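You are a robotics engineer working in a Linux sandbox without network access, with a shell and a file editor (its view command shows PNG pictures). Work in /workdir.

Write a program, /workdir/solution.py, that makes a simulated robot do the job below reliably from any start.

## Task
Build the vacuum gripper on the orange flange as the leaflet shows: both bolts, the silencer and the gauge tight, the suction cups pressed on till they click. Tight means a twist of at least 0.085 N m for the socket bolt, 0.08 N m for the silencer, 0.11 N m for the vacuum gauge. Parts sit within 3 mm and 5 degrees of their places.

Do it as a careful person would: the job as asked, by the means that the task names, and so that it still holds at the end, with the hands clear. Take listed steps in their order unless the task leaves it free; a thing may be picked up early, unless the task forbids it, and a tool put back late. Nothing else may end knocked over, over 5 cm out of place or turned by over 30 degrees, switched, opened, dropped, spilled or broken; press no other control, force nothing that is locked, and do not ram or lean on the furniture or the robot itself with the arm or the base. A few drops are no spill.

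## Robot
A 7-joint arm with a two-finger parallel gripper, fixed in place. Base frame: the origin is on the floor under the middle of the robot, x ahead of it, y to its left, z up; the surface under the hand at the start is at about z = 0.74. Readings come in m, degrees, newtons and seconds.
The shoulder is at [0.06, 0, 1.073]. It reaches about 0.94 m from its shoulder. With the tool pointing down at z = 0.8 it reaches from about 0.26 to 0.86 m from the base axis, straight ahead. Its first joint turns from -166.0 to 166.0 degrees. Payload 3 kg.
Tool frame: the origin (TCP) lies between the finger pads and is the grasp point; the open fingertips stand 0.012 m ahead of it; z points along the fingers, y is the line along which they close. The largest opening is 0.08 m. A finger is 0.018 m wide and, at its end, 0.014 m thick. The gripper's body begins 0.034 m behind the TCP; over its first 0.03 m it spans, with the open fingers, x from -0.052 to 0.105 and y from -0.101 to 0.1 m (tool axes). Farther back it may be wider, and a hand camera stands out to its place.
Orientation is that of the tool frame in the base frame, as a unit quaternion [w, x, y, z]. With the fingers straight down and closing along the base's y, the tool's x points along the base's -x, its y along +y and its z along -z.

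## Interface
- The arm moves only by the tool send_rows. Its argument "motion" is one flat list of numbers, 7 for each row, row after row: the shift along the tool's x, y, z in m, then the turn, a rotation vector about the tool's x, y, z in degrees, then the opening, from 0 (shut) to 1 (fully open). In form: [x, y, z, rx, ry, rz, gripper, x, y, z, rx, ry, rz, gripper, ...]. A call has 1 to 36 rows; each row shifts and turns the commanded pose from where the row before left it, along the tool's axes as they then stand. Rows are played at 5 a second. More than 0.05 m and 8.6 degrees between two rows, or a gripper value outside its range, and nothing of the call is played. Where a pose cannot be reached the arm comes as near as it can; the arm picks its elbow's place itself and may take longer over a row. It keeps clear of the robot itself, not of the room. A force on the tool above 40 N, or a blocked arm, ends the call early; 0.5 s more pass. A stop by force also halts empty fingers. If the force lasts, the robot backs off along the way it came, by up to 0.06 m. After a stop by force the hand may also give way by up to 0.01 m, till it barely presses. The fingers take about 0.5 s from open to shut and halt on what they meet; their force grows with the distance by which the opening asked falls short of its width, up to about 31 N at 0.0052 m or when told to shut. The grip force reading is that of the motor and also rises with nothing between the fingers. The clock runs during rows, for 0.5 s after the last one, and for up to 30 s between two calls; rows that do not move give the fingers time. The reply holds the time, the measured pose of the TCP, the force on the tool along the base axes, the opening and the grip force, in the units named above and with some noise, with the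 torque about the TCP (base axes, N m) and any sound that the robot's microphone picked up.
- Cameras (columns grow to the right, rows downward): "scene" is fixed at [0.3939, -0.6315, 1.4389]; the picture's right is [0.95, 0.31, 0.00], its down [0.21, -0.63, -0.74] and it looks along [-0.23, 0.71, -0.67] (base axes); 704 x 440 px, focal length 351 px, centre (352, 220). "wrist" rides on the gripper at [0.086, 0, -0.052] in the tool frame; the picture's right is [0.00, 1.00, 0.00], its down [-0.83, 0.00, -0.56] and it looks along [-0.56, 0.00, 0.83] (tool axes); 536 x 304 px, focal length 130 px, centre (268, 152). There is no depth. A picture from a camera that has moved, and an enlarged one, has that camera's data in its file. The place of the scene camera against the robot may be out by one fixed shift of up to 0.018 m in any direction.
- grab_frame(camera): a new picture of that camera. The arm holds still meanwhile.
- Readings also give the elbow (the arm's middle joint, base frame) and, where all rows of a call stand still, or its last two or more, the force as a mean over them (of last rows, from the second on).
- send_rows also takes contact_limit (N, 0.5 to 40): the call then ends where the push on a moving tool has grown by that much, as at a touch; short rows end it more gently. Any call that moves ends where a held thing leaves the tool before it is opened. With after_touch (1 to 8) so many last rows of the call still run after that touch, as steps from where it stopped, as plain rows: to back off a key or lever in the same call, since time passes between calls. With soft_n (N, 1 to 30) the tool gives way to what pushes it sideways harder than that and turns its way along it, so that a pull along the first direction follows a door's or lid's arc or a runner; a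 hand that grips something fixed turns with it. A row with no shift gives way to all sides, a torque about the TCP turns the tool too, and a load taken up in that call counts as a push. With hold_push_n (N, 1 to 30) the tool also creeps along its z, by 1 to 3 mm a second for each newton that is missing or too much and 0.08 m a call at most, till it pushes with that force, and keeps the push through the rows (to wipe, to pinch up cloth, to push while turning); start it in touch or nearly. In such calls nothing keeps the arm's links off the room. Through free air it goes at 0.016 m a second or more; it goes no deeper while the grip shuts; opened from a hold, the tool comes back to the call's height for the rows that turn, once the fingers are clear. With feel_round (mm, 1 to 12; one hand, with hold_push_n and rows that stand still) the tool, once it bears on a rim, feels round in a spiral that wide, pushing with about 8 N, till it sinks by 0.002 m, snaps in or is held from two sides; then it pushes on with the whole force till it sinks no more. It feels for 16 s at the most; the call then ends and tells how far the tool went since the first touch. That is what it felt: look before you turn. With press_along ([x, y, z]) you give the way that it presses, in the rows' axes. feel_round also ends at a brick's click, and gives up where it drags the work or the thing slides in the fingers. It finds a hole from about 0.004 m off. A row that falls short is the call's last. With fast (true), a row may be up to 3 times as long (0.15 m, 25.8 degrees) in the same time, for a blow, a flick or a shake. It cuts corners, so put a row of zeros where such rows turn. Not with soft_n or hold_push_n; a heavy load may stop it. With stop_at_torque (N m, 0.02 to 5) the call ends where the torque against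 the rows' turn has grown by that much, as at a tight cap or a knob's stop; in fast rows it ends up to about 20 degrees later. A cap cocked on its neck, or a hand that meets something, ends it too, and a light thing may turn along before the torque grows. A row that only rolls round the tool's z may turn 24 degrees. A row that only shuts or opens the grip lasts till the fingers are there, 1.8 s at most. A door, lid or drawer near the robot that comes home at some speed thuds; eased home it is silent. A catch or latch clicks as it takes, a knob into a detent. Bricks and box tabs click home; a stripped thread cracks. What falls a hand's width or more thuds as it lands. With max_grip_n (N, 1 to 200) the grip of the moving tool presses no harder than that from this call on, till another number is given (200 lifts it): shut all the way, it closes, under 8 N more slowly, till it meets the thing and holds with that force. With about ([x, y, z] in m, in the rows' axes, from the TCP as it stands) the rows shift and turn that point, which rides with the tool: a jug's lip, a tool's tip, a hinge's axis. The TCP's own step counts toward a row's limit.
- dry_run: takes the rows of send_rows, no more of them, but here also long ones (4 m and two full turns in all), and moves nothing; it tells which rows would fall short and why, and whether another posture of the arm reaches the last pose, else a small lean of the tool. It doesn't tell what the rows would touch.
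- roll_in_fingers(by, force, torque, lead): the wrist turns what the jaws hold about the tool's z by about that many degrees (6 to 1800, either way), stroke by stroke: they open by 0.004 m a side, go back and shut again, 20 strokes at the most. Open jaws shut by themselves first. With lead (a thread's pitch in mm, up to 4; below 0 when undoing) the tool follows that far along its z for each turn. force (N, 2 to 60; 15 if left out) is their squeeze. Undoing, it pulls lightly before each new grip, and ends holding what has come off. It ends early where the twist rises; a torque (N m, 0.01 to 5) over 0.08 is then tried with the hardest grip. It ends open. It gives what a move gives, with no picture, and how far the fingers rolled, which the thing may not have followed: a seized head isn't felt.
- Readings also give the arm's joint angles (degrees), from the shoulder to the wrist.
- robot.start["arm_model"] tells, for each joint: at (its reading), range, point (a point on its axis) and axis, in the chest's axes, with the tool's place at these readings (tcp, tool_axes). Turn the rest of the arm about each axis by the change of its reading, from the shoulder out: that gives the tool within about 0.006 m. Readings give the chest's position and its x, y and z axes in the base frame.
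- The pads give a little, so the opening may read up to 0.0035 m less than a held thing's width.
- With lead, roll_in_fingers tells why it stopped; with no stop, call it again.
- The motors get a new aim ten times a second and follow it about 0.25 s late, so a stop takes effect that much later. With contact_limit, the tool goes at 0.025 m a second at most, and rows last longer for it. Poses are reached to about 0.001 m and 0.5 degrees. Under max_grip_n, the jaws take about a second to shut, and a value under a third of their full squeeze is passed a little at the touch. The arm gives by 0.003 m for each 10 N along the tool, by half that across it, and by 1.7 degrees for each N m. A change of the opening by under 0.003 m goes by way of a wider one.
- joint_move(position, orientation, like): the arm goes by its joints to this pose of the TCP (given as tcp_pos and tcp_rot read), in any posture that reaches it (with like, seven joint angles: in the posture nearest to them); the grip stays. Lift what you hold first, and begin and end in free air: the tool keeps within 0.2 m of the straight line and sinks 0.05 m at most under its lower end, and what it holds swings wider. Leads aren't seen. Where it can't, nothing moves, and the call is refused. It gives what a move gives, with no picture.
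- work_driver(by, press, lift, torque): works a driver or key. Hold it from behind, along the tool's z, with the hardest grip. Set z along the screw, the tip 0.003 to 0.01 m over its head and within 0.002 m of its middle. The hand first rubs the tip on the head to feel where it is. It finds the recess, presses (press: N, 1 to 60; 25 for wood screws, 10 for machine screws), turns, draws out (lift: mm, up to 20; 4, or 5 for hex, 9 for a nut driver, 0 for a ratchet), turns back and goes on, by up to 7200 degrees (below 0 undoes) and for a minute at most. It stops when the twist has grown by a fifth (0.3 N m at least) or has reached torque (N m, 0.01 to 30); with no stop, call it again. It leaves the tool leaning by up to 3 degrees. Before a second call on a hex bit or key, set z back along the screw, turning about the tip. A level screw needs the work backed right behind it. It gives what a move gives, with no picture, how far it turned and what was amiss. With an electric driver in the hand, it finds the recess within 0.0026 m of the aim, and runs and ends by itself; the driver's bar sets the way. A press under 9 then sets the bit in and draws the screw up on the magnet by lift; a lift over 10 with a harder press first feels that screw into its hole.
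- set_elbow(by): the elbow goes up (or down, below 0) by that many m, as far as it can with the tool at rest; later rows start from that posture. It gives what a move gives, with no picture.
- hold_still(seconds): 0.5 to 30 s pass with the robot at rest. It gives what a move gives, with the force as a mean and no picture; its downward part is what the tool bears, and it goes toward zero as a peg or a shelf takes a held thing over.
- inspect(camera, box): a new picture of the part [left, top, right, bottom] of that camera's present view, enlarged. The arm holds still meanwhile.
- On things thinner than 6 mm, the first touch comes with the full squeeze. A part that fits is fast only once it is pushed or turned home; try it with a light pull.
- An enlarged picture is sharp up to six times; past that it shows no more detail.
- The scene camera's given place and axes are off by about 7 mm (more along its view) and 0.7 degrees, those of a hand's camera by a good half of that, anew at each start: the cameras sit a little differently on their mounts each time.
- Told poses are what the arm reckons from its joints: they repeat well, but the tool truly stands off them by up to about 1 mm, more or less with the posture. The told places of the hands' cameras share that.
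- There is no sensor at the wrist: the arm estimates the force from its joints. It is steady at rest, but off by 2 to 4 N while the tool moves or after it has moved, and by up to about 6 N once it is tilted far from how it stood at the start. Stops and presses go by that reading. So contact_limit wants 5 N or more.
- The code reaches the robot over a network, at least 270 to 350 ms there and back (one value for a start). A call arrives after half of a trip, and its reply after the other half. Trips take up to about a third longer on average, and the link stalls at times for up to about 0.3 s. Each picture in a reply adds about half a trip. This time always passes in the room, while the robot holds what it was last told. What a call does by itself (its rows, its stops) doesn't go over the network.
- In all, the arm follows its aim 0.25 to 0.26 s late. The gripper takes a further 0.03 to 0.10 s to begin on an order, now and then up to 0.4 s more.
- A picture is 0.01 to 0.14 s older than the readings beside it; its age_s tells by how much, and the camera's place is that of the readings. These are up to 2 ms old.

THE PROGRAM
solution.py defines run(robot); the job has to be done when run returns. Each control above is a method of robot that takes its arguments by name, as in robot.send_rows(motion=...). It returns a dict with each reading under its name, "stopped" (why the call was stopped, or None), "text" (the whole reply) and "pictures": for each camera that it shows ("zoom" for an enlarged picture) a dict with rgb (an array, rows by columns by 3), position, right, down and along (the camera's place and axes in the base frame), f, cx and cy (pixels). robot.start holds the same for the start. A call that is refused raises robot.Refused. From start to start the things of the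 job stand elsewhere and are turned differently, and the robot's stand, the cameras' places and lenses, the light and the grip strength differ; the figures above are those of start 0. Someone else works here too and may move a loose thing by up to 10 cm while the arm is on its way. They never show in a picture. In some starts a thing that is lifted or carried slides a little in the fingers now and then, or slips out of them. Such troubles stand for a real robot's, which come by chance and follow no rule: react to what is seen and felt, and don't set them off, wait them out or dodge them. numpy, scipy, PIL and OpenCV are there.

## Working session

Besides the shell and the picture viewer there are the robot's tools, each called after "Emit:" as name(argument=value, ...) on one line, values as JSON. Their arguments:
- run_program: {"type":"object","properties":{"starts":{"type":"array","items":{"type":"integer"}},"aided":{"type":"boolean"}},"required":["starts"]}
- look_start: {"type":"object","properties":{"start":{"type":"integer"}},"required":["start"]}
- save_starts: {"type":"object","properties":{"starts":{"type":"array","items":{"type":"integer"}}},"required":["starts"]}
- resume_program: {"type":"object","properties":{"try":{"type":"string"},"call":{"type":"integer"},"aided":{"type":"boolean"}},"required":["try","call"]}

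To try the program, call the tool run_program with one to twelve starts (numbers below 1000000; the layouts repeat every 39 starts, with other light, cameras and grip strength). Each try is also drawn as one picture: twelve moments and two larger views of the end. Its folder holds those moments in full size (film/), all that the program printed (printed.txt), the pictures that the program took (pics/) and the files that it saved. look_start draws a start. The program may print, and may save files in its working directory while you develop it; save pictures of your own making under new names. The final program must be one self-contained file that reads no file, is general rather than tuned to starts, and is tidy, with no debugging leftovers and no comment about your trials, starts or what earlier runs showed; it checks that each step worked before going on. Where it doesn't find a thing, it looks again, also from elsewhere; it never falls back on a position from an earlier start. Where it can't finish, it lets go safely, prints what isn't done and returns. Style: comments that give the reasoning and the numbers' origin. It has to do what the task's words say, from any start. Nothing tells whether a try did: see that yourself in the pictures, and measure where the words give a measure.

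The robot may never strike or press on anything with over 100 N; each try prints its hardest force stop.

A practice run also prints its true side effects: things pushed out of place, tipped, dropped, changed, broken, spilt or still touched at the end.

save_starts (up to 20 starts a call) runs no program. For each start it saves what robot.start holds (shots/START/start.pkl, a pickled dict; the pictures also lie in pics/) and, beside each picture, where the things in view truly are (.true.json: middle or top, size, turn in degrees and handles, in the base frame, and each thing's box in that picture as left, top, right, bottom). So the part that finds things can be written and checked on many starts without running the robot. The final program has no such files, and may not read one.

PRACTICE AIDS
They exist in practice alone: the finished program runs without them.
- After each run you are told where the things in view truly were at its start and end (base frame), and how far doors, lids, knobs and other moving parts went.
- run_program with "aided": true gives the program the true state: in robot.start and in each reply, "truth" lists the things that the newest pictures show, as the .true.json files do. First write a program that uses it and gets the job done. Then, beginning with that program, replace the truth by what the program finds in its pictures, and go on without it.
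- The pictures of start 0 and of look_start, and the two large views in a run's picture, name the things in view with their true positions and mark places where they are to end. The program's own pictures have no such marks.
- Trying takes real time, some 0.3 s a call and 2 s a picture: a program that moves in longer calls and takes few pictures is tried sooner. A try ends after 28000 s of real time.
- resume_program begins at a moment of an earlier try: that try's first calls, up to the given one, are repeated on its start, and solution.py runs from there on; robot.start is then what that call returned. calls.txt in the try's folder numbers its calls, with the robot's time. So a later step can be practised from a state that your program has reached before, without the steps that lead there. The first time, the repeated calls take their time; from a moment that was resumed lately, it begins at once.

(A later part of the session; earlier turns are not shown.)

View /tmp/a.png

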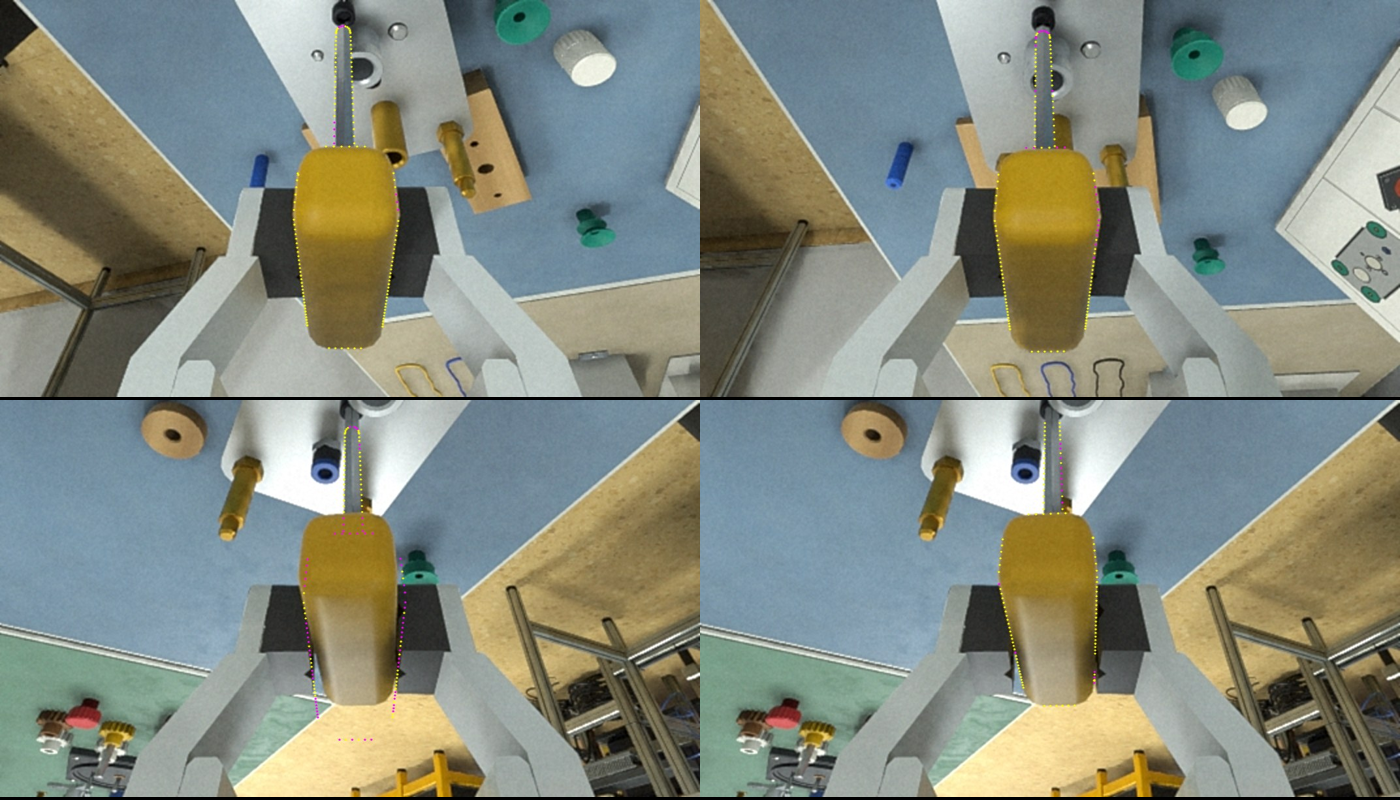

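```bash
cd /workdir; ls src; wc -l src/*.py; grep -n "def " src/*job*.py | head -80
```

```text
10_geometry.py
20_arm.py
30_camera.py
40_shapes.py
50_fit.py
60_find.py
70_cell.py
80_hand.py
90_job.py
   110 src/10_geometry.py
   179 src/20_arm.py
    88 src/30_camera.py
   174 src/40_shapes.py
   199 src/50_fit.py
   365 src/60_find.py
   231 src/70_cell.py
   462 src/80_hand.py
   497 src/90_job.py
  2305 total
17:    def __init__(self, robot):
25:    def move_away(self, thing):
34:    def make_room(self, thing, most_lean=90):
50:    def draw_nearer(self, thing, foot, wanted, most_lean, movable):
56:        def helps(step):
66:    def may_slide(self, thing, foot, step):
71:    def work_along(self, thing, foot, step):
84:    def fetch(self, kind, pose, yaws):
86:        def placing(thing, grip):
95:        def suits(grip):
124:    def clear_under_plate(self):
131:        def hemmed_in(thing):
144:    def insert(self, base, seat, entry, yaw, force):
148:        def short():
151:        def home():
173:    def height_over(self, base, thing, highest):
184:    def confirm(self, base, thing, entry):
201:    def built_in(self, kind, pose):
206:    def mount(self, kind, base, seat, entry, yaws=ALL_ROUND, force=12):
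228:    def fit_disc(self):
232:    def fit_plate(self):
237:    def set_bolt(self, x, y):
242:    def take_key(self):
268:    def in_its_hole(self, key):
273:    def turn_back(self, key):
277:    def block(self):
282:    def tighten_bolt(self, x, y):
308:    def return_key(self):
321:    def put_key_back(self):
332:    def fit_cartridge(self):
335:    def twist_home(self, opening):
342:        def step():
356:    def screw_on(self, kind, x, y, entry, resting, seat, lead, torque):
385:    def fit_silencer(self):
388:    def fit_gauge(self):
391:    def press_cup(self, x, y):
394:    def slide_back(self, kind):
417:    def steps(self):
436:    def recover(self, thorough=False):
460:    def attempt(self, name, step, given):
472:    def give_up(self):
481:    def work(self):
496:def run(robot):
```

```bash
cd /workdir; sed -n 225,332p src/90_job.py; sed -n 415,497p src/90_job.py
```

```text
    # -- the leaflet's steps

    def fit_disc(self):
        # Disc and plate go on only one way round, and first meet the dowels 24 mm over the flange.
        self.mount(disc_kind, self.flange, np.eye(4), 24, [None])

    def fit_plate(self):
        if self.loose(plate_kind):
            self.clear_under_plate()
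        self.plate = self.mount(plate_kind, self.flange, shift(z=DISC.length), 24, [None], 14)

    def set_bolt(self, x, y):
        # The fingers pass the boss only with the camera side facing away from it.
        outward = azimuth(self.plate.pose[:3, :2] @ (x, y))
        self.mount(bolt_kind, self.plate, shift(x, y, BOLT_RESTING), BOLT_ENTRY, outward + span(-30, 30, 5), force=8)

    def take_key(self):
        """Hold the key along the tool's axis. If it has slid or was lying, stand it in its hole and take it anew."""
        for _ in range(10):
            if self.held:
                self.check_grip()
                if not self.holds(key_kind) or self.grasp.rough:
                    self.put_down()
                elif np.hypot(*self.grip[:2, 3]) > 4 or self.grip[2, 3] > HANDLE_LEVEL + 5 or tilt_of(self.grip) < 177:
                    self.return_key()
                else:
                    return
            if not self.loose(key_kind):
                raise Trouble("the hex key is not to be seen")
            key = self.loose(key_kind)[0]
            # The robot turns a key about the tool's axis, so the hand must not lean when it takes a standing one.
            lean = 0 if is_standing_key(key) else 90
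            plan = (self.plan_grasp(key, most_lean=lean, suits=lambda grip: can_stand(key_kind, grip))
                    or self.plan_grasp(key, most_lean=lean))
            if self.key_facing is None:
                self.key_facing = azimuth(key.pose[:, 0])
            if plan:
                self.pick(key, plan)
            elif not self.make_room(key, lean):
                break
        raise Trouble("the hand cannot get hold of the hex key")

    def in_its_hole(self, key):
        """Whether the key stands in the drilled block, where it has some play."""
        pose = invert(self.block().pose @ KEY_SEAT) @ key.pose
        return np.linalg.norm(pose[:3, 3]) < 10 and tilt_of(pose) < 20

    def turn_back(self, key):
        """The turn that brings the key's handle, which is alike at both ends, back to how it was found."""
        return wrap(2 * (self.key_facing - azimuth(key.pose[:, 0]))) / 2

    def block(self):
        for block in self.loose(block_kind):
            return block
        raise Trouble("the drilled block is not to be seen")

    def tighten_bolt(self, x, y):
        """Drive the bolt until the twist has risen twice running, with its head down on the plate."""
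        arm, plate = self.arm, self.plate
        head, tight = shift(x, y, BOLT_RESTING + BOLT.length), 0
        for _ in range(14):
            self.take_key()
            if np.linalg.norm((arm.pose @ self.grip - plate.pose @ head)[:3, 3]) > 20:
                yaws = self.plan_placing(self.held, self.grip, raised(plate.pose @ head, 5), ALL_ROUND)
                if not yaws:
                    raise Trouble("there is no room for the key over the bolt")
                self.bring(plate, head, 3, yaws[0])
            else:
                above = holding(self.grip, raised(plate.pose @ head, 4), yaw_of(arm.pose))
                arm.go(raised(above, 7), speed=30)
                arm.home_in(above, UP, self.grip[:3, 3], within=0.7)
            # 0.25 N m is three times what is asked, and well over the wrist's own friction of 0.1.
            reply = arm.leave_to("work_driver", by=3600, press=10, lift=5, torque=0.25)
            tip = (invert(plate.pose) @ arm.pose @ self.grip)[2, 3]
            # At the end the tip stands some 4 mm deep in a head that bears on the plate.
            seated = "twist" in (reply["stopped"] or "") and tip < BOLT_SEAT + BOLT.length - 2.5
            tight = tight + 1 if seated else 0
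            arm.go(raised(arm.aim, 8), speed=20)
            if tight > 1 and reply["turned"] < 30:
                return arm.go(raised(arm.aim, 25), speed=50)
        raise Trouble("the bolt does not come tight")

    def return_key(self):
        """Stand the held key in its hole: turned as it was found, if the hand can get there so."""
        block, yaws = self.block(), [None]
        facing = azimuth(self.held.pose[:, 0]) + self.turn_back(self.held)
        seat = KEY_SEAT @ turn(z=facing - azimuth((block.pose @ KEY_SEAT)[:, 0]))
        if tilt_of(self.grip) < 165 or not self.arm.posture(holding(self.grip, block.pose @ seat, None)):
            yaws = self.plan_placing(self.held, self.grip, block.pose @ seat, ALL_ROUND)
        if not yaws:
            raise Trouble("there is no room to stand the hex key in its hole")
        self.insert(block, seat, 17, yaws[0], force=7)
        self.let_go()
        self.withdraw(50)

    def put_key_back(self):
        """Leave the key in its hole, turned to within half of the 30 degrees that the task allows."""
        for _ in range(3):
            if self.holds(key_kind) and not self.grasp.rough:
                self.return_key()
            keys = [] if self.held else self.loose(key_kind)
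            if any(self.in_its_hole(key) and abs(self.turn_back(key)) < 15 for key in keys):
                return
            self.take_key()
        raise Trouble("the hex key does not stand as it was found")

    def fit_cartridge(self):
    # -- the whole

    def steps(self):
        """Name, method and arguments of each step, in the leaflet's order."""
        yield "finding the flange", self.find_flange, ()
        yield "looking over the bench", self.survey, ()
        yield "the adapter disc", self.fit_disc, ()
        yield "the gripper plate", self.fit_plate, ()
        for number, spot in enumerate(BOLT_PLACES, 1):
            yield f"putting in bolt {number}", self.set_bolt, spot
        for number, spot in enumerate(BOLT_PLACES, 1):
            yield f"tightening bolt {number}", self.tighten_bolt, spot
        yield "putting the key back", self.put_key_back, ()
        yield "the ejector cartridge", self.fit_cartridge, ()
        yield "the silencer", self.fit_silencer, ()
        yield "the vacuum gauge", self.fit_gauge, ()
        for number, spot in enumerate(STEM_PLACES, 1):
            yield f"suction cup {number}", self.press_cup, spot
        yield "putting the block back", self.slide_back, (key_kind,)
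        yield "putting the peg board back", self.slide_back, (board_kind,)

    def recover(self, thorough=False):
        """After trouble: get clear, see what is in the fingers and look over the bench again."""
        arm = self.arm
        arm.leave_to("hold_still", seconds=1.0)
        with contextlib.suppress(Trouble):
            self.withdraw(40)
        self.untwist()
        if self.held:
            try:
                self.check_grip()
            except Trouble:
                if arm.width > 3:
                    self.put_down()
                else:
                    self.things.remove(self.held)
                    self.held = None
        if not self.held:
            arm.jaws(60)
        if self.flange:
            self.survey(thorough)
        # The trouble may have come from the way that a part is held, so a small one is taken afresh.
        if self.held and self.held.kind in SMALL_PARTS:
            self.put_down()

    def attempt(self, name, step, given):
        """Do one step, with a fresh look after each trouble. False if six goes do not get it done."""
        for count in range(6):
            try:
                if count:
                    self.recover(thorough=count > 1)
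                step(*given)
                return True
            except (Trouble, self.arm.robot.Refused) as trouble:
                print(f"{name}: {trouble}")
        return False

    def give_up(self):
        """Leave nothing in the fingers."""
        for way in (self.recover, self.return_key if self.holds(key_kind) else self.put_down):
            try:
                if self.held:
                    way()
            except (Trouble, self.arm.robot.Refused) as trouble:
                print(f"letting go: {trouble}")

    def work(self):
        """Go through the steps as far as they work, and end with the hand clear."""
        steps = list(self.steps())
        while steps and self.attempt(*steps[0]):
            steps.pop(0)
        if self.held:
            self.give_up()
        # What has been slid aside goes back even if the gripper cannot be finished.
        for name, step, given in steps[1:]:
            if step == self.slide_back and not self.held and self.attempt(name, step, given):
                steps.remove((name, step, given))
        self.arm.play(self.arm.line(raised(self.arm.aim, 60), 100))
        print("Not done: " + ", ".join(name for name, _, _ in steps) if steps else "The gripper is built.")


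def run(robot):
    Job(robot).work()
```

```bash
cd /workdir; cat src/20_arm.py; cat dv.sh blob.sh; cat dev/ed.py
```

```text
# ---------------------------------------------------------------- the arm

class Arm:
    """Moves in base coordinates, on top of the robot's relative rows."""

    def __init__(self, robot):
        self.robot = robot
        start = robot.start
        model = start["arm_model"]
        chest = 1000 * np.array(start["chest position"])
        self.rest = np.array(model["at"])
        self.limits = np.array(model["range"])
        self.axes = np.array(model["axis"])
        self.pivots = 1000 * np.array(model["point"]) + chest
        self.rest_tool = shift(*(1000 * np.array(model["tcp"]) + chest))
        self.rest_tool[:3, :3] = np.array(model["tool_axes"]).T
        self.shoulder = self.pivots[0]
        self.sounds, self.cut = [], 0.0
        self.note(start)
        self.aim = self.pose.copy()  # the commanded pose, from which the next row counts
        self.opening = 80.0

    def note(self, reply):
        """Take over the readings of a reply."""
        self.reply = reply
        w, x, y, z = reply["tcp_rot"]
        self.pose = shift(*(1000 * np.array(reply["tcp_pos"])))
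        self.pose[:3, :3] = Rotation.from_quat([x, y, z, w]).as_matrix()
        self.width = 1000 * reply["width"]
        self.force = np.array(reply.get("mean force", reply["wrist_force"]))
        self.sounds += [str(reply["heard"])] if "heard" in reply else []
        # The wrist turns from -209 to 119 degrees; paths cut the circle in the gap between.
        # With the elbow swung aside the gap lies elsewhere, so the cut keeps clear of the present pose.
        now = wrap(self.wrist_turn(self.pose), reply["joint angles"][6] - 180)
        self.cut = np.clip(-225, now - 350, now - 10)
        return reply

    def call(self, name, **given):
        return self.note(getattr(self.robot, name)(**given))

    # -- kinematics, for planning only

    def forward(self, angles):
        """The tool's pose, and the joints' pivots and axes, at these joint angles."""
        chain, pivots, axes = np.eye(4), [], []
        for axis, pivot, by in zip(self.axes, self.pivots, angles - self.rest):
            pivots.append(place(chain, pivot))
            axes.append(chain[:3, :3] @ axis)
            joint = turn(*(axis * by))
            joint[:3, 3] = pivot - joint[:3, :3] @ pivot
            chain = chain @ joint
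        return chain @ self.rest_tool, np.array(pivots), np.array(axes)

    def bearing(self, tool):
        """The direction in which a pose lies from the shoulder."""
        return azimuth(tool[:3, 3] - self.shoulder)

    def swung(self, tool, bearing):
        """The same pose, swung round the shoulder to this bearing."""
        return shift(*self.shoulder) @ turn(z=bearing - self.bearing(tool)) @ shift(*-self.shoulder) @ tool

    def wrist_turn(self, tool):
        """About what the last joint reads at this pose."""
        return wrap(self.bearing(tool) + 180 - yaw_of(tool), self.cut)

    def posture(self, tool):
        """Joint angles and pivots for a pose with the elbow up, or None if it is out of easy reach."""
        angles = np.array([self.bearing(tool), 25, 0, 100, 0, 60, self.wrist_turn(tool)])
        # The third joint swings the elbow aside, which it does only as far as it must.
        damping = np.diag([25.0, 25, 4000, 25, 200, 25, 25])
        for _ in range(30):
            now, pivots, axes = self.forward(angles)
            miss = np.r_[tool[:3, 3] - now[:3, 3], 300 * np.radians(rotation_of(tool @ invert(now)))]
            if np.linalg.norm(miss) < 0.5:
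                break
            effect = np.c_[np.cross(axes, now[:3, 3] - pivots), 300 * axes]
            step = np.linalg.solve(effect @ effect.T + damping, effect @ miss)
            angles += np.degrees(step) * min(1.0, 0.5 / np.abs(step).max())
        else:
            return None
        inside = (angles > self.limits[:, 0] + 5).all() and (angles < self.limits[:, 1] - 5).all()
        # The arm is straight when its elbow reads 27 degrees. A forearm rolled far may flip a wrist bent little.
        easy = angles[3] > 38 and abs(angles[4]) < (68 if angles[5] > 45 else 55)
        return (angles, pivots) if inside and easy else None

    # -- moving

    def between(self, start, goal, steps):
        """Poses along a straight line; the hand turns the way round that its wrist allows."""
        yaws = yaw_of(start), yaw_of(goal)
        swing = wrap(self.bearing(goal) - self.bearing(start))
        spin = swing - self.wrist_turn(goal) + self.wrist_turn(start)
        first, last = (turn(z=-yaw) @ shift(*-pose[:3, 3]) @ pose for yaw, pose in zip(yaws, (start, goal)))
        tip = rotation_of(invert(first) @ last)
        count = steps(np.linalg.norm(goal[:3, 3] - start[:3, 3]), abs(spin) + np.linalg.norm(tip))
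        return [shift(*(start[:3, 3] + part * (goal[:3, 3] - start[:3, 3]))) @ turn(z=yaws[0] + part * spin)
                @ first @ turn(*(part * tip)) for part in np.arange(1, count + 1) / count]

    def rows(self, poses):
        """The robot's rows for going through these poses."""
        steps = [invert(before) @ pose for before, pose in zip([self.aim, *poses], poses)]
        return np.ravel([[*step[:3, 3] / 1000, *rotation_of(step), self.opening / 80] for step in steps]).tolist()

    def meets_itself(self, *poses):
        """Whether the robot's own body is in the way through these poses; nothing moves."""
        return "robot's body" in self.robot.dry_run(motion=self.rows(poses))["text"]

    def play(self, poses, **options):
        """Send poses as rows. Returns why the robot stopped, or None."""
        for begin in range(0, len(poses), 36):
            batch = poses[begin:begin + 36]
            motion, self.aim = self.rows(batch), batch[-1]
            reply = self.call("send_rows", motion=motion, **options)
            if reply["stopped"] or "out of reach" in reply["text"]:
                self.aim = self.pose.copy()
                return reply["stopped"] or "it is out of reach"
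        return None

    def leave_to(self, name, **given):
        """Call a control that moves the hand by itself, and take over where it ends."""
        reply = self.call(name, **given)
        self.aim = self.pose.copy()
        return reply

    def line(self, goal, speed, start=None):
        """Rows to the goal at `speed` mm a second; the robot plays five a second, of 8.6 degrees at most."""
        return self.between(self.aim if start is None else start, goal,
                            lambda far, angle: max(1, int(np.ceil(max(5 * far / speed, angle / 8.0)))))

    def go(self, *goals, speed=150.0):
        """Move through free air; a miss of over 6 mm, where 1 is usual, means that something is amiss."""
        poses = []
        for goal in goals:
            poses += self.line(goal, speed, poses[-1] if poses else None)
        stopped = self.play(poses)
        if not stopped and not self.arrived():
            self.call("hold_still", seconds=0.5)
            if not self.arrived() and np.linalg.norm(self.force) < 9:
                # Nothing is in the way, so the robot's aim has drifted from the one kept here.
                self.aim = self.pose.copy()
                stopped = self.play(self.line(goals[-1], 30))
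        if stopped or not self.arrived(6.0):
            self.aim = self.pose.copy()
            raise Trouble(f"the arm did not get where it was sent ({stopped or 'it fell short'})")

    def lag(self):
        """How far the hand stands sideways from its aim."""
        return (self.aim - self.pose)[:3, 3] * [1, 1, 0]

    def home_in(self, goal, back, point=(0, 0, 0), within=0.35):
        """Come in, against the direction `back`, so that `point` of the tool really stands where the goal has it.

        Friction leaves the joints up to 2 mm off their aim, and tiny moves stick. The miss stays
        the same during a descent, so it is read off and the descent is repeated with it allowed for.
        """
        bias = self.lag()
        for attempt in range(5):
            self.go(shift(*bias) @ goal, speed=20)
            miss = place(self.pose, point) - place(goal, point)
            if (np.hypot(*miss[:2]) < within + 0.08 * attempt and abs(miss[2]) < 1.0) or attempt == 4:
                return
            bias -= miss
            self.go(shift(*(bias + 7 * back)) @ goal, speed=35)

    def lower(self, goal, force, speed=12.0):
        """Go straight down to the goal's height, or until something pushes back with `force`."""
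        self.play(self.line(raised(self.aim, goal[2, 3] - self.aim[2, 3]), speed), contact_limit=force)

    def arrived(self, within=2.5):
        """Whether the hand is at its aim; a degree counts as 2.7 mm, which it makes at the wrist."""
        far, angle = gap(self.pose, self.aim)
        return far < within and angle < within / 2.7

    def jaws(self, opening, force=None):
        """Set the fingers; an opening of 0 grips with `force` newtons."""
        self.opening = float(np.clip(opening, 0, 80))
        self.play([self.aim] * 2, **({"max_grip_n": force} if force else {}))


#!/bin/bash
cd /workdir; ./build.sh dev/dbg.py dev/x1.py "$@"
#!/bin/bash
# blob.sh RUN STEP : make dev/blob.py, print call number
python3 - "$@" <<'P'
import sys,glob,zlib,base64,pickle
d=(glob.glob(f'/workdir/runs/{sys.argv[1]}')+glob.glob(f'/workdir/runs/{sys.argv[1]}*'))[0]; b=open(f'{d}/state{int(sys.argv[2]):02d}.pkl','rb').read()
open('/workdir/dev/blob.py','w').write("BLOB='%s'\n"%base64.b64encode(zlib.compress(b)).decode()); print(d,'call',pickle.loads(b)['calls'])
P
def sub(f,a,b,n=1):
    s=open(f).read(); assert s.count(a)>=1,(f,a); open(f,'w').write(s.replace(a,b) if n==0 else s.replace(a,b,n))
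def between(f,a,b,new):
    s=open(f).read(); i=s.index(a); j=s.index(b,i) if b else len(s); open(f,'w').write(s[:i]+new+s[j:])
A,C,S,F,D,L,H,J=[f'/workdir/src/{n}.py' for n in('20_arm','30_camera','40_shapes','50_fit','60_find','70_cell','80_hand','90_job')]
```

```bash
cd /workdir; grep -n -E "^(53[0-9]|54[0-9])\b" runs/061_start208/calls.txt | cut -c1-260; ls runs/061_start208 | head -30; grep -n "no recess" runs/061_start208/log.txt | cut -c1-900
```

```text
530:530 1081.1 s send_rows
531:531 1082.3 s send_rows
532:532 1083.6 s send_rows
533:533 1137.0 s work_driver
534:534 1138.2 s send_rows
535:535 1138.5 s inspect
536:536 1139.9 s send_rows
537:537 1141.1 s send_rows
538:538 1142.3 s send_rows
539:539 1143.5 s send_rows
540:540 1206.6 s work_driver
541:541 1207.9 s send_rows
542:542 1209.2 s hold_still
543:543 1211.0 s hold_still
544:544 1212.5 s send_rows
545:545 1212.8 s inspect
546:546 1215.0 s send_rows
547:547 1216.8 s hold_still
548:548 1218.6 s send_rows
549:549 1220.2 s send_rows
calls.txt
film
film.png
log.txt
o001_survey.jpg
o002_fit_resting.jpg
o003_fit_resting.jpg
o004_fit_resting.jpg
o005_fit_resting.jpg
o006_fit_resting.jpg
o007_fit_resting.jpg
o008_check_grip.jpg
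o009_fit_resting.jpg
o010_fit_resting.jpg
o011_fit_resting.jpg
o012_fit_resting.jpg
o013_fit_resting.jpg
o014_fit_resting.jpg
o015_check_grip.jpg
o016_check_grip.jpg
o017_bring.jpg
o018_check_grip.jpg
o019_bring.jpg
o020_check_grip.jpg
o021_height_over.jpg
o022_height_over.jpg
o023_height_over.jpg
o024_fit_resting.jpg
o025_fit_resting.jpg
o026_fit_resting.jpg
321:  t=919.3 work_driver {'by': 3600, 'press': 10, 'lift': 5, 'torque': 0.25} STOP:the bit has found no recess
322:     tcp_pos: [0.4902, 0.4777, 0.9036]; wrist_force: [0.4, 0.3, -0.3]; mean force: [-0.15, 0.66, 3.92]; moment: [-0.11, 0.15, 0.12]; width: 0.0177; grasp_force: 20.0; turned: 0.0; stopped: the bit has found no recess
348:  t=1206.6 work_driver {'by': 3600, 'press': 10, 'lift': 5, 'torque': 0.25} STOP:the bit has found no recess
349:     tcp_pos: [0.458, 0.5079, 0.8969]; wrist_force: [0.1, 0.7, 0.2]; mean force: [0.14, 0.66, 2.09]; moment: [-0.18, 0.06, 0.16]; width: 0.0184; grasp_force: 19.8; turned: 0.0; stopped: the bit has found no recess
```

```bash
cd /workdir; sed -n 318,380p runs/061_start208/log.txt | cut -c1-420; cat dev/dbg.py | head -80; cat dev/x1.py
```

```text
     tcp_pos: [0.4867, 0.4791, 0.9109]; wrist_force: [0.3, 0.7, -0.7]; moment: [-0.12, 0.07, -0.08]; width: 0.0177; grasp_force: 20.2; turned: 885.0
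 o130 check_grip KEY 0.98 [-0.2  2.2  0.6  1.5  0.2 -0.1]
  home_in [-0.15 -0.56 -0.29] 1.2s
  t=919.3 work_driver {'by': 3600, 'press': 10, 'lift': 5, 'torque': 0.25} STOP:the bit has found no recess
     tcp_pos: [0.4902, 0.4777, 0.9036]; wrist_force: [0.4, 0.3, -0.3]; mean force: [-0.15, 0.66, 3.92]; moment: [-0.11, 0.15, 0.12]; width: 0.0177; grasp_force: 20.0; turned: 0.0; stopped: the bit has found no recess
 o131 check_grip KEY 0.97 [ 0.1 -2.7  0.8 -1.8 -0.2 -0.1]
  home_in [-0.24  0.03 -0.46] 3.5s
  t=958.2 work_driver {'by': 3600, 'press': 10, 'lift': 5, 'torque': 0.25} STOP:the twist has grown
     tcp_pos: [0.4879, 0.4811, 0.8985]; wrist_force: [0.4, 1.3, 2.0]; moment: [-0.25, 0.23, 0.03]; width: 0.0177; grasp_force: 19.9; turned: 241.0; stopped: the twist has grown
 o132 check_grip KEY 0.96 [-2.8 -1.   1.3 -0.8  1.8  0.2]
  home_in [-0.01  0.25 -0.52] 3.6s
  t=979.3 work_driver {'by': 3600, 'press': 10, 'lift': 5, 'torque': 0.25} STOP:the twist has grown
     tcp_pos: [0.4877, 0.4816, 0.8985]; wrist_force: [-0.5, 1.8, 1.3]; moment: [-0.2, 0.23, 0.1]; width: 0.0177; grasp_force: 19.7; turned: 5.0; stopped: the twist has grown
==== 7 tightening bolt 2 t=982 call=512 [  18.   31.   35.  102.  -20.   56. -142.]
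 o133 check_grip KEY 0.99 [ 2.3  0.5  1.4  0.4 -1.5  0.2]
> bring gripper plate t=982 call=513
 o134 check_grip KEY 0.96 [-0.4 -2.5  1.4 -1.7  0.2  0.2]
 o135 bring PLATE 0.85 [-0.2 -0.2 -0.   0.   0.   0.1]
 o136 check_grip KEY 0.90 [-0.4 -2.6  1.3 -1.8  0.2  0.2]
 o137 bring PLATE 0.85 [ 0.1  0.1 -0.   0.   0.  -0. ]
  home_in [-0.05  0.11 -0.09] 7.6s
 o138 check_grip KEY 0.96 [-0.3 -2.8  1.3 -1.9  0.1  0.1]
  t=1076.8 work_driver {'by': 3600, 'press': 10, 'lift': 5, 'torque': 0.25} 
     tcp_pos: [0.4601, 0.5056, 0.9058]; wrist_force: [-0.6, 0.6, -1.2]; moment: [-0.13, 0.06, 0.0]; width: 0.0177; grasp_force: 20.0; turned: 481.0
 o139 check_grip KEY 0.93 [-0.4  3.5  1.7  2.4  0.3 -0.1]
  home_in [ 0.38 -0.46  0.  ] 3.7s
  t=1137.0 work_driver {'by': 3600, 'press': 10, 'lift': 5, 'torque': 0.25} STOP:the twist has grown
     tcp_pos: [0.4613, 0.506, 0.8973]; wrist_force: [-1.5, 1.7, 0.5]; moment: [-0.15, -0.17, 0.09]; width: 0.0177; grasp_force: 20.6; turned: 741.0; stopped: the twist has grown
 o140 check_grip KEY 0.82 [-0.9  1.8  2.2  1.2  0.7  0.4]
  home_in [-0.26  0.2   0.27] 3.6s
  t=1206.6 work_driver {'by': 3600, 'press': 10, 'lift': 5, 'torque': 0.25} STOP:the bit has found no recess
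     tcp_pos: [0.458, 0.5079, 0.8969]; wrist_force: [0.1, 0.7, 0.2]; mean force: [0.14, 0.66, 2.09]; moment: [-0.18, 0.06, 0.16]; width: 0.0184; grasp_force: 19.8; turned: 0.0; stopped: the bit has found no recess
!! TROUBLE the arm did not get where it was sent (it fell short) ['run', 'work', 'attempt', 'tighten_bolt']
> recover  t=1209 call=542
  t=1212.5 send_rows {} STOP:stopped in row 4: the force on the tool passed its limit at 
     tcp_pos: [0.457, 0.5067, 0.9054]; wrist_force: [0.8, 0.3, 1.6]; moment: [-0.14, -0.01, 0.36]; width: 0.0184; grasp_force: 19.4; stops so far: 1, the hardest at 40 N
!! TROUBLE the arm did not get where it was sent (stopped in row 4: the force on the tool passed its limit at 40 N (the readings are from after the stop); the commanded pose is now the measured one) ['work', 'attempt', 'recover', 'withdraw']
 o141 check_grip KEY 0.52 [ 0.1 -1.1 -0.1 -0.6 -0.1  0.4]
 o142 check_grip KEY 0.88 [ 1.  -0.7  0.3 -0.4 -0.3 -0.7]
> survey t=1212
  t=1215.0 send_rows {} STOP:stopped in row 4: the held thing left the tool; the commande
     tcp_pos: [0.456, 0.507, 0.969]; wrist_force: [-0.6, 0.9, 1.4]; moment: [-0.21, 0.09, 0.08]; width: 0.0; grasp_force: 15.3; stops so far: 1, the hardest at 40 N
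!! TROUBLE the arm did not get where it was sent (stopped in row 4: the held thing left the tool; the commanded pose is now the measured one) ['attempt', 'recover', 'survey', 'travel']
> recover  t=1215 call=546
  t=1216.8 hold_still {'seconds': 1.0} 
     tcp_pos: [0.456, 0.5063, 0.9664]; wrist_force: [0.5, -0.1, 0.5]; mean force: [0.09, -0.11, 0.9]; moment: [0.05, 0.06, -0.02]; width: 0.0; grasp_force: 15.2; stops so far: 1, the hardest at 40 N
  t=1218.6 send_rows {} 
     tcp_pos: [0.4552, 0.5064, 1.0062]; wrist_force: [-0.3, 0.5, 0.4]; moment: [-0.13, 0.12, -0.01]; width: 0.0; grasp_force: 14.4; stops so far: 1, the hardest at 40 N
!! TROUBLE the hex key is not in the fingers as it should be ['work', 'attempt', 'recover', 'check_grip']
  t=1220.2 send_rows {} 
     tcp_pos: [0.4552, 0.5065, 1.0061]; wrist_force: [-0.1, 1.0, 0.4]; mean force: [-0.14, 0.79, 0.41]; moment: [-0.28, 0.12, 0.05]; width: 0.0595; grasp_force: 0.0; stops so far: 1, the hardest at 40 N
> survey t=1220
  t=1224.4 send_rows {} 
     tcp_pos: [0.3323, 0.5943, 1.0201]; wrist_force: [0.7, -0.3, 1.1]; moment: [0.06, 0.11, 0.11]; width: 0.0595; grasp_force: 0.1; stops so far: 1, the hardest at 40 N
  t=1228.4 send_rows {} 
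     tcp_pos: [0.4802, 0.4448, 1.0201]; wrist_force: [-0.7, 1.7, 0.6]; moment: [-0.37, -0.06, 0.07]; width: 0.0595; grasp_force: 0.1; stops so far: 1, the hardest at 40 N
  t=1233.0 send_rows {} 
     tcp_pos: [0.6271, 0.2969, 1.0208]; wrist_force: [-0.4, 1.1, 0.0]; moment: [-0.09, -0.03, 0.17]; width: 0.0595; grasp_force: 0.0; stops so far: 1, the hardest at 40 N
  t=1237.1 send_rows {} 
     tcp_pos: [0.5419, 0.5622, 1.021]; wrist_force: [0.0, 0.0, 1.0]; moment: [-0.09, -0.06, 0.2]; width: 0.0595; grasp_force: 0.1; stops so far: 1, the hardest at 40 N
 o143 find_fallen_key KEY 0.75 [-0.  -0.2 -0.4 -0.2  0.1  0.3]
  find_on vacuum gauge []
  t=1271.6 send_rows {} 
import pickle, time as _time
from PIL import Image as _Image
DBG=[]
def dump(name,obj): pickle.dump(obj,open(name+'.pkl','wb'))
def overlay(fit,name=None):
    ims=[]
    for o in fit.outlines:
        im=cv2.resize(o.view.rgb,None,fx=2,fy=2,interpolation=cv2.INTER_CUBIC)
        for a,g in zip(o.drawn(fit.pose)[0],o.borne_out(fit.pose)):
            cv2.circle(im,(int(round((a[0]*2+.5)*16)),int(round((a[1]*2+.5)*16))),16,(255,255,0) if g else (255,0,255),-1,cv2.LINE_AA,4)
        ims.append(im)
    if name: _Image.fromarray(np.hstack(ims)).save(name+'.jpg',quality=88)
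    return ims

def old_key(c,S):
    if 'key_seat' in S['d']:
        for t in c.loose(key_kind): t.pose=t.pose@turn(z=90)
import inspect as _inspect, os as _os
np.set_printoptions(suppress=True,precision=2,linewidth=200)
N=[0]; QUIET=[False]; _LOG=open('log.txt','w',buffering=1)
def log(*a): print(*a,file=_LOG)
_fit0=Fit.__init__
def _fit(self,shape,*a,**k):
    _fit0(self,shape,*a,**k)
    fr=_inspect.currentframe().f_back
    names=[]
    while fr and len(names)<3: names.append(fr.f_code.co_name); fr=fr.f_back
    if any(n in('settle','calibrate','find_flange') for n in names): return
    tag=[n for n in names if not n.startswith('<')][0]
    nm=[k for k,v in globals().items() if v is shape]
    N[0]+=1; overlay(self,f'o{N[0]:03d}_{tag}'); log(f' o{N[0]}',tag,*nm[:1],f'{self.support:.2f}',np.r_[(self.pose-a[0])[:3,3],rotation_of(self.pose@invert(a[0]))].round(1))
Fit.__init__=_fit
CALLS=[0]
def txt(r):
    L=[l for l in r['text'].split('\n') if not l.startswith(('joint angles','elbow','chest','t:','tcp_rot','truth','joints allow','stopped in row'))]
    log('    ','; '.join(L)[:600])
_call0=Arm.call
def _call(self,name,**k):
    r=_call0(self,name,**k)
    extra={a:b for a,b in k.items() if a!='motion'}
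    keys=set(r)-{'t','tcp_pos','tcp_rot','wrist_force','moment','width','grasp_force','joint angles','elbow','chest position','chest axes','stopped','text','pictures','mean force','truth',"joints allow a turn about the tool's z of"}; keys={k for k in keys if not k.startswith('stopped in')}
    if name not in('send_rows','hold_still') or (extra and 'max_grip_n' not in extra and 'seconds' not in extra) or r['stopped'] or keys:
        log(f"  t={r['t']}",name,extra,'STOP:'+r['stopped'][:60] if r['stopped'] else ''); txt(r)
    return r
Arm.call=_call
_h0=Arm.home_in
def _h(self,goal,back,point=(0,0,0),within=.35):
    t=self.reply['t']; _h0(self,goal,back,point,within); log('  home_in',(place(self.pose,point)-place(goal,point)).round(2),f"{self.reply['t']-t:.1f}s")
Arm.home_in=_h
def snap(c,t,spread=(.5,.5,3,1,1,0)):
    v=c.look_at(t.body)
    f=Fit(t.kind.shape,t.pose,[v],spread,c.near(t,t.middle)); return f
def shot(c,name,*bodies):
    _Image.fromarray(c.look_at(*bodies).rgb).save(name+'.jpg')

import traceback as _tb
class _Proxy:
    def __init__(s,r): s.r=r; s.start=r.start; s.Refused=r.Refused
    def __getattr__(s,n):
        f=getattr(s.r,n)
        def g(**k):
            CALLS[0]+=1
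            return f(**k)
        return g
def _nm(x): return x.kind.name if isinstance(x,Thing) else x.name if isinstance(x,Kind) else ''
def _trace(cls,name,show=None):
    f=getattr(cls,name)
    def g(self,*a,**k):
        log(f"> {name.replace('close_on','pick')} {' '.join(filter(None,map(_nm,a)))} t={self.arm.reply['t']:.0f} call={CALLS[0]}",*(show(self,*a) if show else ()))
        return f(self,*a,**k)
    setattr(cls,name,g)
_trace(Handler,'close_on',lambda s,t,p:(t.middle.round(0),f'tilt {tilt_of(t.pose):.0f} yaw {p[1]:.0f} lean {p[2]} depth {p[0].depth}'+' ROUGH'*p[0].rough))
for _n in ('put_down','bring','let_go'): _trace(Handler,_n)
_trace(Handler,'slide',lambda s,t,p,st:(st.round(),))
for _n in ('recover','make_room','draw_nearer'): _trace(Job,_n)
_s0=Cell.survey
def _s(self,*a,**k):
    log(f"> survey t={self.arm.reply['t']:.0f}"); _s0(self,*a,**k); N[0]+=1
    if self.search:
        ims=[]
        for v in self.search.views:
            im=v.rgb.copy()
            for t in self.things:
                if t is self.held: continue
                p=v.project(t.middle); cv2.circle(im,(int(p[0]),int(p[1])),10,(255,255,0),1); cv2.putText(im,t.kind.name.split()[-1][:4],(int(p[0])+10,int(p[1])),0,.45,(255,255,0),1)
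            ims.append(im)
        ims+=[ims[0]*0]*(len(ims)%2)
        _Image.fromarray(np.vstack([np.hstack(ims[i:i+2]) for i in range(0,len(ims),2)])).save(f'o{N[0]:03d}_survey.jpg',quality=85)
    for t in self.things:
        if not t.mounted: log('    ',t.kind.name,t.middle.round(0),f'tilt {tilt_of(t.pose):.0f}',f"{getattr(t,'merit',0):.2f}")
Cell.survey=_s
_ho=Job.height_over
def _hov(self,b,t,h):
    r=_ho(self,b,t,h); log('  height',t.kind.name,r and round(r,2),'want',(invert(b.pose)@t.pose)[2,3].round(1)); return r
Job.height_over=_hov
_tw=Job.twist_home
def _twh(self,o):
    t=self.arm.reply['t']; r=_tw(self,o); log('  twist borne',round(r,2),f"{self.arm.reply['t']-t:.0f}s"); return r
Job.twist_home=_twh
_T0=Trouble.__init__
def _T(self,*a):
    _T0(self,*a); log('!! TROUBLE',*a,[f.name for f in _tb.extract_stack()[:-1] if not f.name.startswith(('_','g','<'))][-4:])
Trouble.__init__=_T
def store(c,name):
    st=c.arm.robot.start
    K=lambda t:None if t is None else c.things.index(t)
    d={k:v for k,v in c.__dict__.items() if k not in('arm','camera','things','search','flange','held','plate','grasp')}
    dump(name,dict(corr=c.camera.correction,mount=c.camera.mount,things=[(t.kind.name,t.pose,t.mounted,{k:v for k,v in t.__dict__.items() if k not in('kind','pose','mounted')}) for t in c.things],d=d,
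        model={k:st[k] for k in ('arm_model','chest position')},aim=c.arm.aim,opening=c.arm.opening,held=K(c.held),plate=K(c.plate),grasp=c.grasp and c.grasp.__dict__,calls=CALLS[0],step=STEP[0],
        area=c.search and np.packbits(c.search.area)))
STEP=[0]; STOP=[99]
_a0=Job.attempt
def _a(self,name,step,given):
    STEP[0]=[n for n,_,_ in self.steps()].index(name)
    if STEP[0]<FIRST[0]: return True
    if STEP[0]>=STOP[0]: return False
    log(f"==== {STEP[0]} {name} t={self.arm.reply['t']:.0f} call={CALLS[0]}",np.round(self.arm.reply['joint angles'])); store(self,f'state{STEP[0]:02d}')
    return _a0(self,name,step,given)
Job.attempt=_a
FIRST=[0]
def restore(robot,blob):
    import base64,zlib
    S=pickle.loads(zlib.decompress(base64.b64decode(blob)))
    CALLS[0]=S['calls']; r=robot.hold_still(seconds=.5)
    robot.start={**r,**S['model'],'pictures':robot.grab_frame(camera='wrist')['pictures']}
    c=Job(robot); c.camera.misses={-i:[0]*6 for i in range(1,50)}; c.camera.mount=c.camera.first_mount=S.get('mount',shift(86.4,0,-52)@turn(y=-34.17)@turn(z=90)); c.camera.correction=S['corr']; c.arm.aim=S['aim']; c.arm.opening=S['opening']; c.__dict__.update(S['d'])
    K={k.name:k for k in list(globals().values()) if isinstance(k,Kind)}
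    for n,p,m,e in S['things']:
        t=Thing(K[n],p,m); t.__dict__.update(e); c.things.append(t)
    c.flange=c.things[0]
    old_key(c,S)
    for k in('held','plate'): setattr(c,k,None if S[k] is None else c.things[S[k]])
    if S['grasp']: c.grasp=Grasp(0,0,0); c.grasp.__dict__.update(S['grasp'])
    if S['area'] is not None:
        c.search=Search.__new__(Search); c.search.ground=place(c.flange.pose if c.bench is None else c.bench, grid(span(-600, 700, 3.), span(-400, 450, 3.), [-50])[:, :, 0])
        sh=c.search.ground.shape[:2]; c.search.area=np.unpackbits(S['area'])[:sh[0]*sh[1]].reshape(sh)>0
    FIRST[0]=S['step']
    if c.bench is None: c.bench=c.flange.pose
    if 'homes' in S['d']: c.trails={k:[v] for k,v in S['d']['homes'].items()}
    return c
def run(robot):
    robot=_Proxy(robot)
    try:
        c=restore(robot,BLOB) if 'BLOB' in globals() else Job(robot)
        globals().get('experiment',Job.work)(c)
        log('END t=',c.arm.reply['t'])
    except Exception:
        log(_tb.format_exc()); print(_tb.format_exc()[-600:])
```

```bash
cd /workdir; grep -n "def withdraw" -A22 src/80_hand.py; grep -n "def let_go" -A22 src/80_hand.py; grep -n "def untwist" -A16 src/*.py; grep -n "def check_grip" -A50 src/80_hand.py
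```

```text
292:    def withdraw(self, by):
293-        """Leave straight up if there is room, else the way the fingers point."""
294-        arm, points = self.arm, self.obstacles()
295-        ways = [[raised(arm.aim, part) for part in span(4, by, 10)],
296-                [backed(raised(arm.aim, 4), part) for part in span(0, by, 10)]]
297-        rooms = [min(self.room(tool, arm.width, points) for tool in way) for way in ways]
298-        way = ways[0] if self.held and rooms[0] > min(2.0, rooms[1] - 0.5) else ways[1]
299-        arm.go(way[0], way[-1], speed=50)
300-
301-    def check_grip(self):
302-        """Find the held thing in the fingers again; it may have slid or be gone."""
303-        arm, kind = self.arm, self.held.kind
304-        # The thinnest grasp is 5 mm wide, and the pads give by up to 3.5.
305-        if arm.width < 3 or (abs(arm.width - self.grasp.width) > 5 and not self.grasp.rough):
306-            raise Trouble(f"the {kind.name} is not in the fingers as it should be")
307-        if self.grasp.rough:
308-            return
309-        view = self.look_at((kind.shape, arm.pose @ self.grip))
310-        view.screens += [other.body for other in self.others() if other.kind in (plate_kind, key_kind) or other.mounted
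311-                         if np.linalg.norm(other.middle - arm.pose[:3, 3]) < 170]
312-        spin = 3 * bool(kind.spin or kind is disc_kind)
313-        about = invert(self.first_grip)
314-        # One picture tells little along its line of sight, so the fit keeps to where the thing was taken.
390:    def let_go(self, opening=None):
391-        """Open the fingers, and return the thing that they held."""
392-        arm, thing = self.arm, self.held
393-        thing.pose = arm.pose @ self.grip
394-        # The arm gives 0.3 mm a newton; unless that is eased off, the hand lurches on as it opens.
395-        pressing = min(arm.pose[2, 3] - arm.aim[2, 3], 0.3 * (arm.force[2] - 4))
396-        if pressing > 0.5:
397-            arm.play([raised(arm.aim, pressing)])
398-        arm.jaws(opening or self.grasp.opening - 2)
399-        self.held = None
400-        return thing
401-
402-    def free_spots(self, radius):
403-        """Places on the bare bench for a thing of this radius, the roomiest in easy reach first."""
404-        inside = ndimage.binary_erosion(self.search.area, iterations=10 + int(radius / 3))
405-        spots = self.search.ground[::6, ::6][inside[::6, ::6]]
406-        # The plate's place over the flange counts as taken from the start.
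407-        taken = np.r_[self.obstacles(), place(self.flange.pose, plate_kind.skin)][:, :2]
408-        room = cKDTree(taken).query(spots[:, :2])[0] - radius
409-        out = np.linalg.norm((spots - self.arm.shoulder)[:, :2], axis=1)
410-        away = np.linalg.norm(spots - self.arm.pose[:3, 3], axis=1)
411-        merit = np.minimum(room, 110) - np.abs(out - 540) / 4 - away / 20
412-        # From 350 to 770 mm out the hand can point down, and lean a good way to either side.
src/70_cell.py:97:    def untwist(self, most=70):
src/70_cell.py-98-        """Near its own shoulder the arm can wind up between its first and third joints; this unwinds it."""
src/70_cell.py-99-        arm = self.arm
src/70_cell.py-100-        if abs(arm.reply["joint angles"][2]) > most:
src/70_cell.py-101-            # In a move by its joints the hand may sink by 50 mm, and the leaflet stands 265 mm tall.
src/70_cell.py-102-            arm.play(arm.line(raised(arm.aim, BENCH + 340 + 100 * bool(self.held) - arm.aim[2, 3]), 150))
src/70_cell.py-103-            tool = self.within_reach(hand_pose(arm.aim[:3, 3], azimuth(arm.shoulder - arm.aim[:3, 3])), 650)
src/70_cell.py-104-            x, y, z, w = Rotation.from_matrix(tool[:3, :3]).as_quat().tolist()
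src/70_cell.py-105-            like = [arm.bearing(tool), 20.0, 0.0, 90.0, 0.0, 70.0, 0.0]
src/70_cell.py-106-            arm.leave_to("joint_move", position=(tool[:3, 3] / 1000).tolist(), orientation=[w, x, y, z],
src/70_cell.py-107-                         like=[float(angle) for angle in like])
src/70_cell.py-108-
src/70_cell.py-109-    def leave_post(self):
src/70_cell.py-110-        """An arm that begins behind the post on its base swings back, folds in and comes round on the inside."""
src/70_cell.py-111-        arm = self.arm
src/70_cell.py-112-        if wrap(arm.bearing(arm.aim), -90) > POST_BEARING - 45 and arm.meets_itself(arm.swung(arm.aim, 45)):
src/70_cell.py-113-            # The post stands 280 mm from the shoulder. Folded in, the hand turns its slim back to it and passes.
301:    def check_grip(self):
302-        """Find the held thing in the fingers again; it may have slid or be gone."""
303-        arm, kind = self.arm, self.held.kind
304-        # The thinnest grasp is 5 mm wide, and the pads give by up to 3.5.
305-        if arm.width < 3 or (abs(arm.width - self.grasp.width) > 5 and not self.grasp.rough):
306-            raise Trouble(f"the {kind.name} is not in the fingers as it should be")
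307-        if self.grasp.rough:
308-            return
309-        view = self.look_at((kind.shape, arm.pose @ self.grip))
310-        view.screens += [other.body for other in self.others() if other.kind in (plate_kind, key_kind) or other.mounted
311-                         if np.linalg.norm(other.middle - arm.pose[:3, 3]) < 170]
312-        spin = 3 * bool(kind.spin or kind is disc_kind)
313-        about = invert(self.first_grip)
314-        # One picture tells little along its line of sight, so the fit keeps to where the thing was taken.
315-        fit = Fit(kind.shape, view.tool @ self.first_grip, [view], (0.3, 1, 0.7, 1, 2, spin), about=about)
316-        # Where the outline fits less well than usual, it is sought farther off, and then farther still.
317-        for wide, enough in ((1, 0.82), (3, 0.6)):
318-            if fit.support < enough:
319-                # Between flat pads a thing can shift in their plane, swing about the closing line and roll.
320-                spread = 2 * wide, 0.3, 3 * wide, 0.5, 6 * wide, 2 * spin
321-                slid = hunt(kind.shape, view.tool @ self.grip, [view], spread, invert(self.grip))
322-                other = Fit(kind.shape, slid, [view], (1, 0.5, 1, 1, 2, spin), about=invert(slid) @ view.tool)
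323-                if other.support > fit.support + 0.1:
324-                    fit, self.first_grip = other, invert(view.tool) @ other.pose
325-        if fit.support < 0.35:
326-            raise Trouble(f"the {kind.name} does not show in the fingers as it should")
327-        self.grip = invert(view.tool) @ fit.pose
328-
329-    # -- putting down
330-
331-    def plan_placing(self, thing, grip, pose, yaws):
332-        """[yaw] at which the hand has the most room to bring a thing down to `pose` and open, or []."""
333-        points, opening = self.obstacles(thing), GRASPS[thing.kind].opening - 2
334-        points = points[np.linalg.norm(points - pose[:3, 3], axis=1) < 350]
335-        rated = []
336-        for yaw in yaws:
337-            tool = holding(grip, pose, yaw)
338-            room = min(self.room(raised(tool, by), opening, points) for by in (0, 12, 30))
339-            if room > 1.0:
340-                rated.append((self.strain(tool) - min(room, 6), len(rated), tool, yaw))
341-        for _, _, tool, yaw in sorted(rated):
342-            if self.can_set_down(tool, points, 100):
343-                return [yaw]
344-        return []
345-
346-    def bring(self, base, seat, entry, yaw):
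347-        """Bring the held part to 3 mm over the place where it meets `base`, `entry` above its `seat` there.
348-
349-        Part and base are measured by the same camera in the same posture, so the errors of both cancel.
350-        Returns the tool's pose with the part at its seat.
351-        """
```

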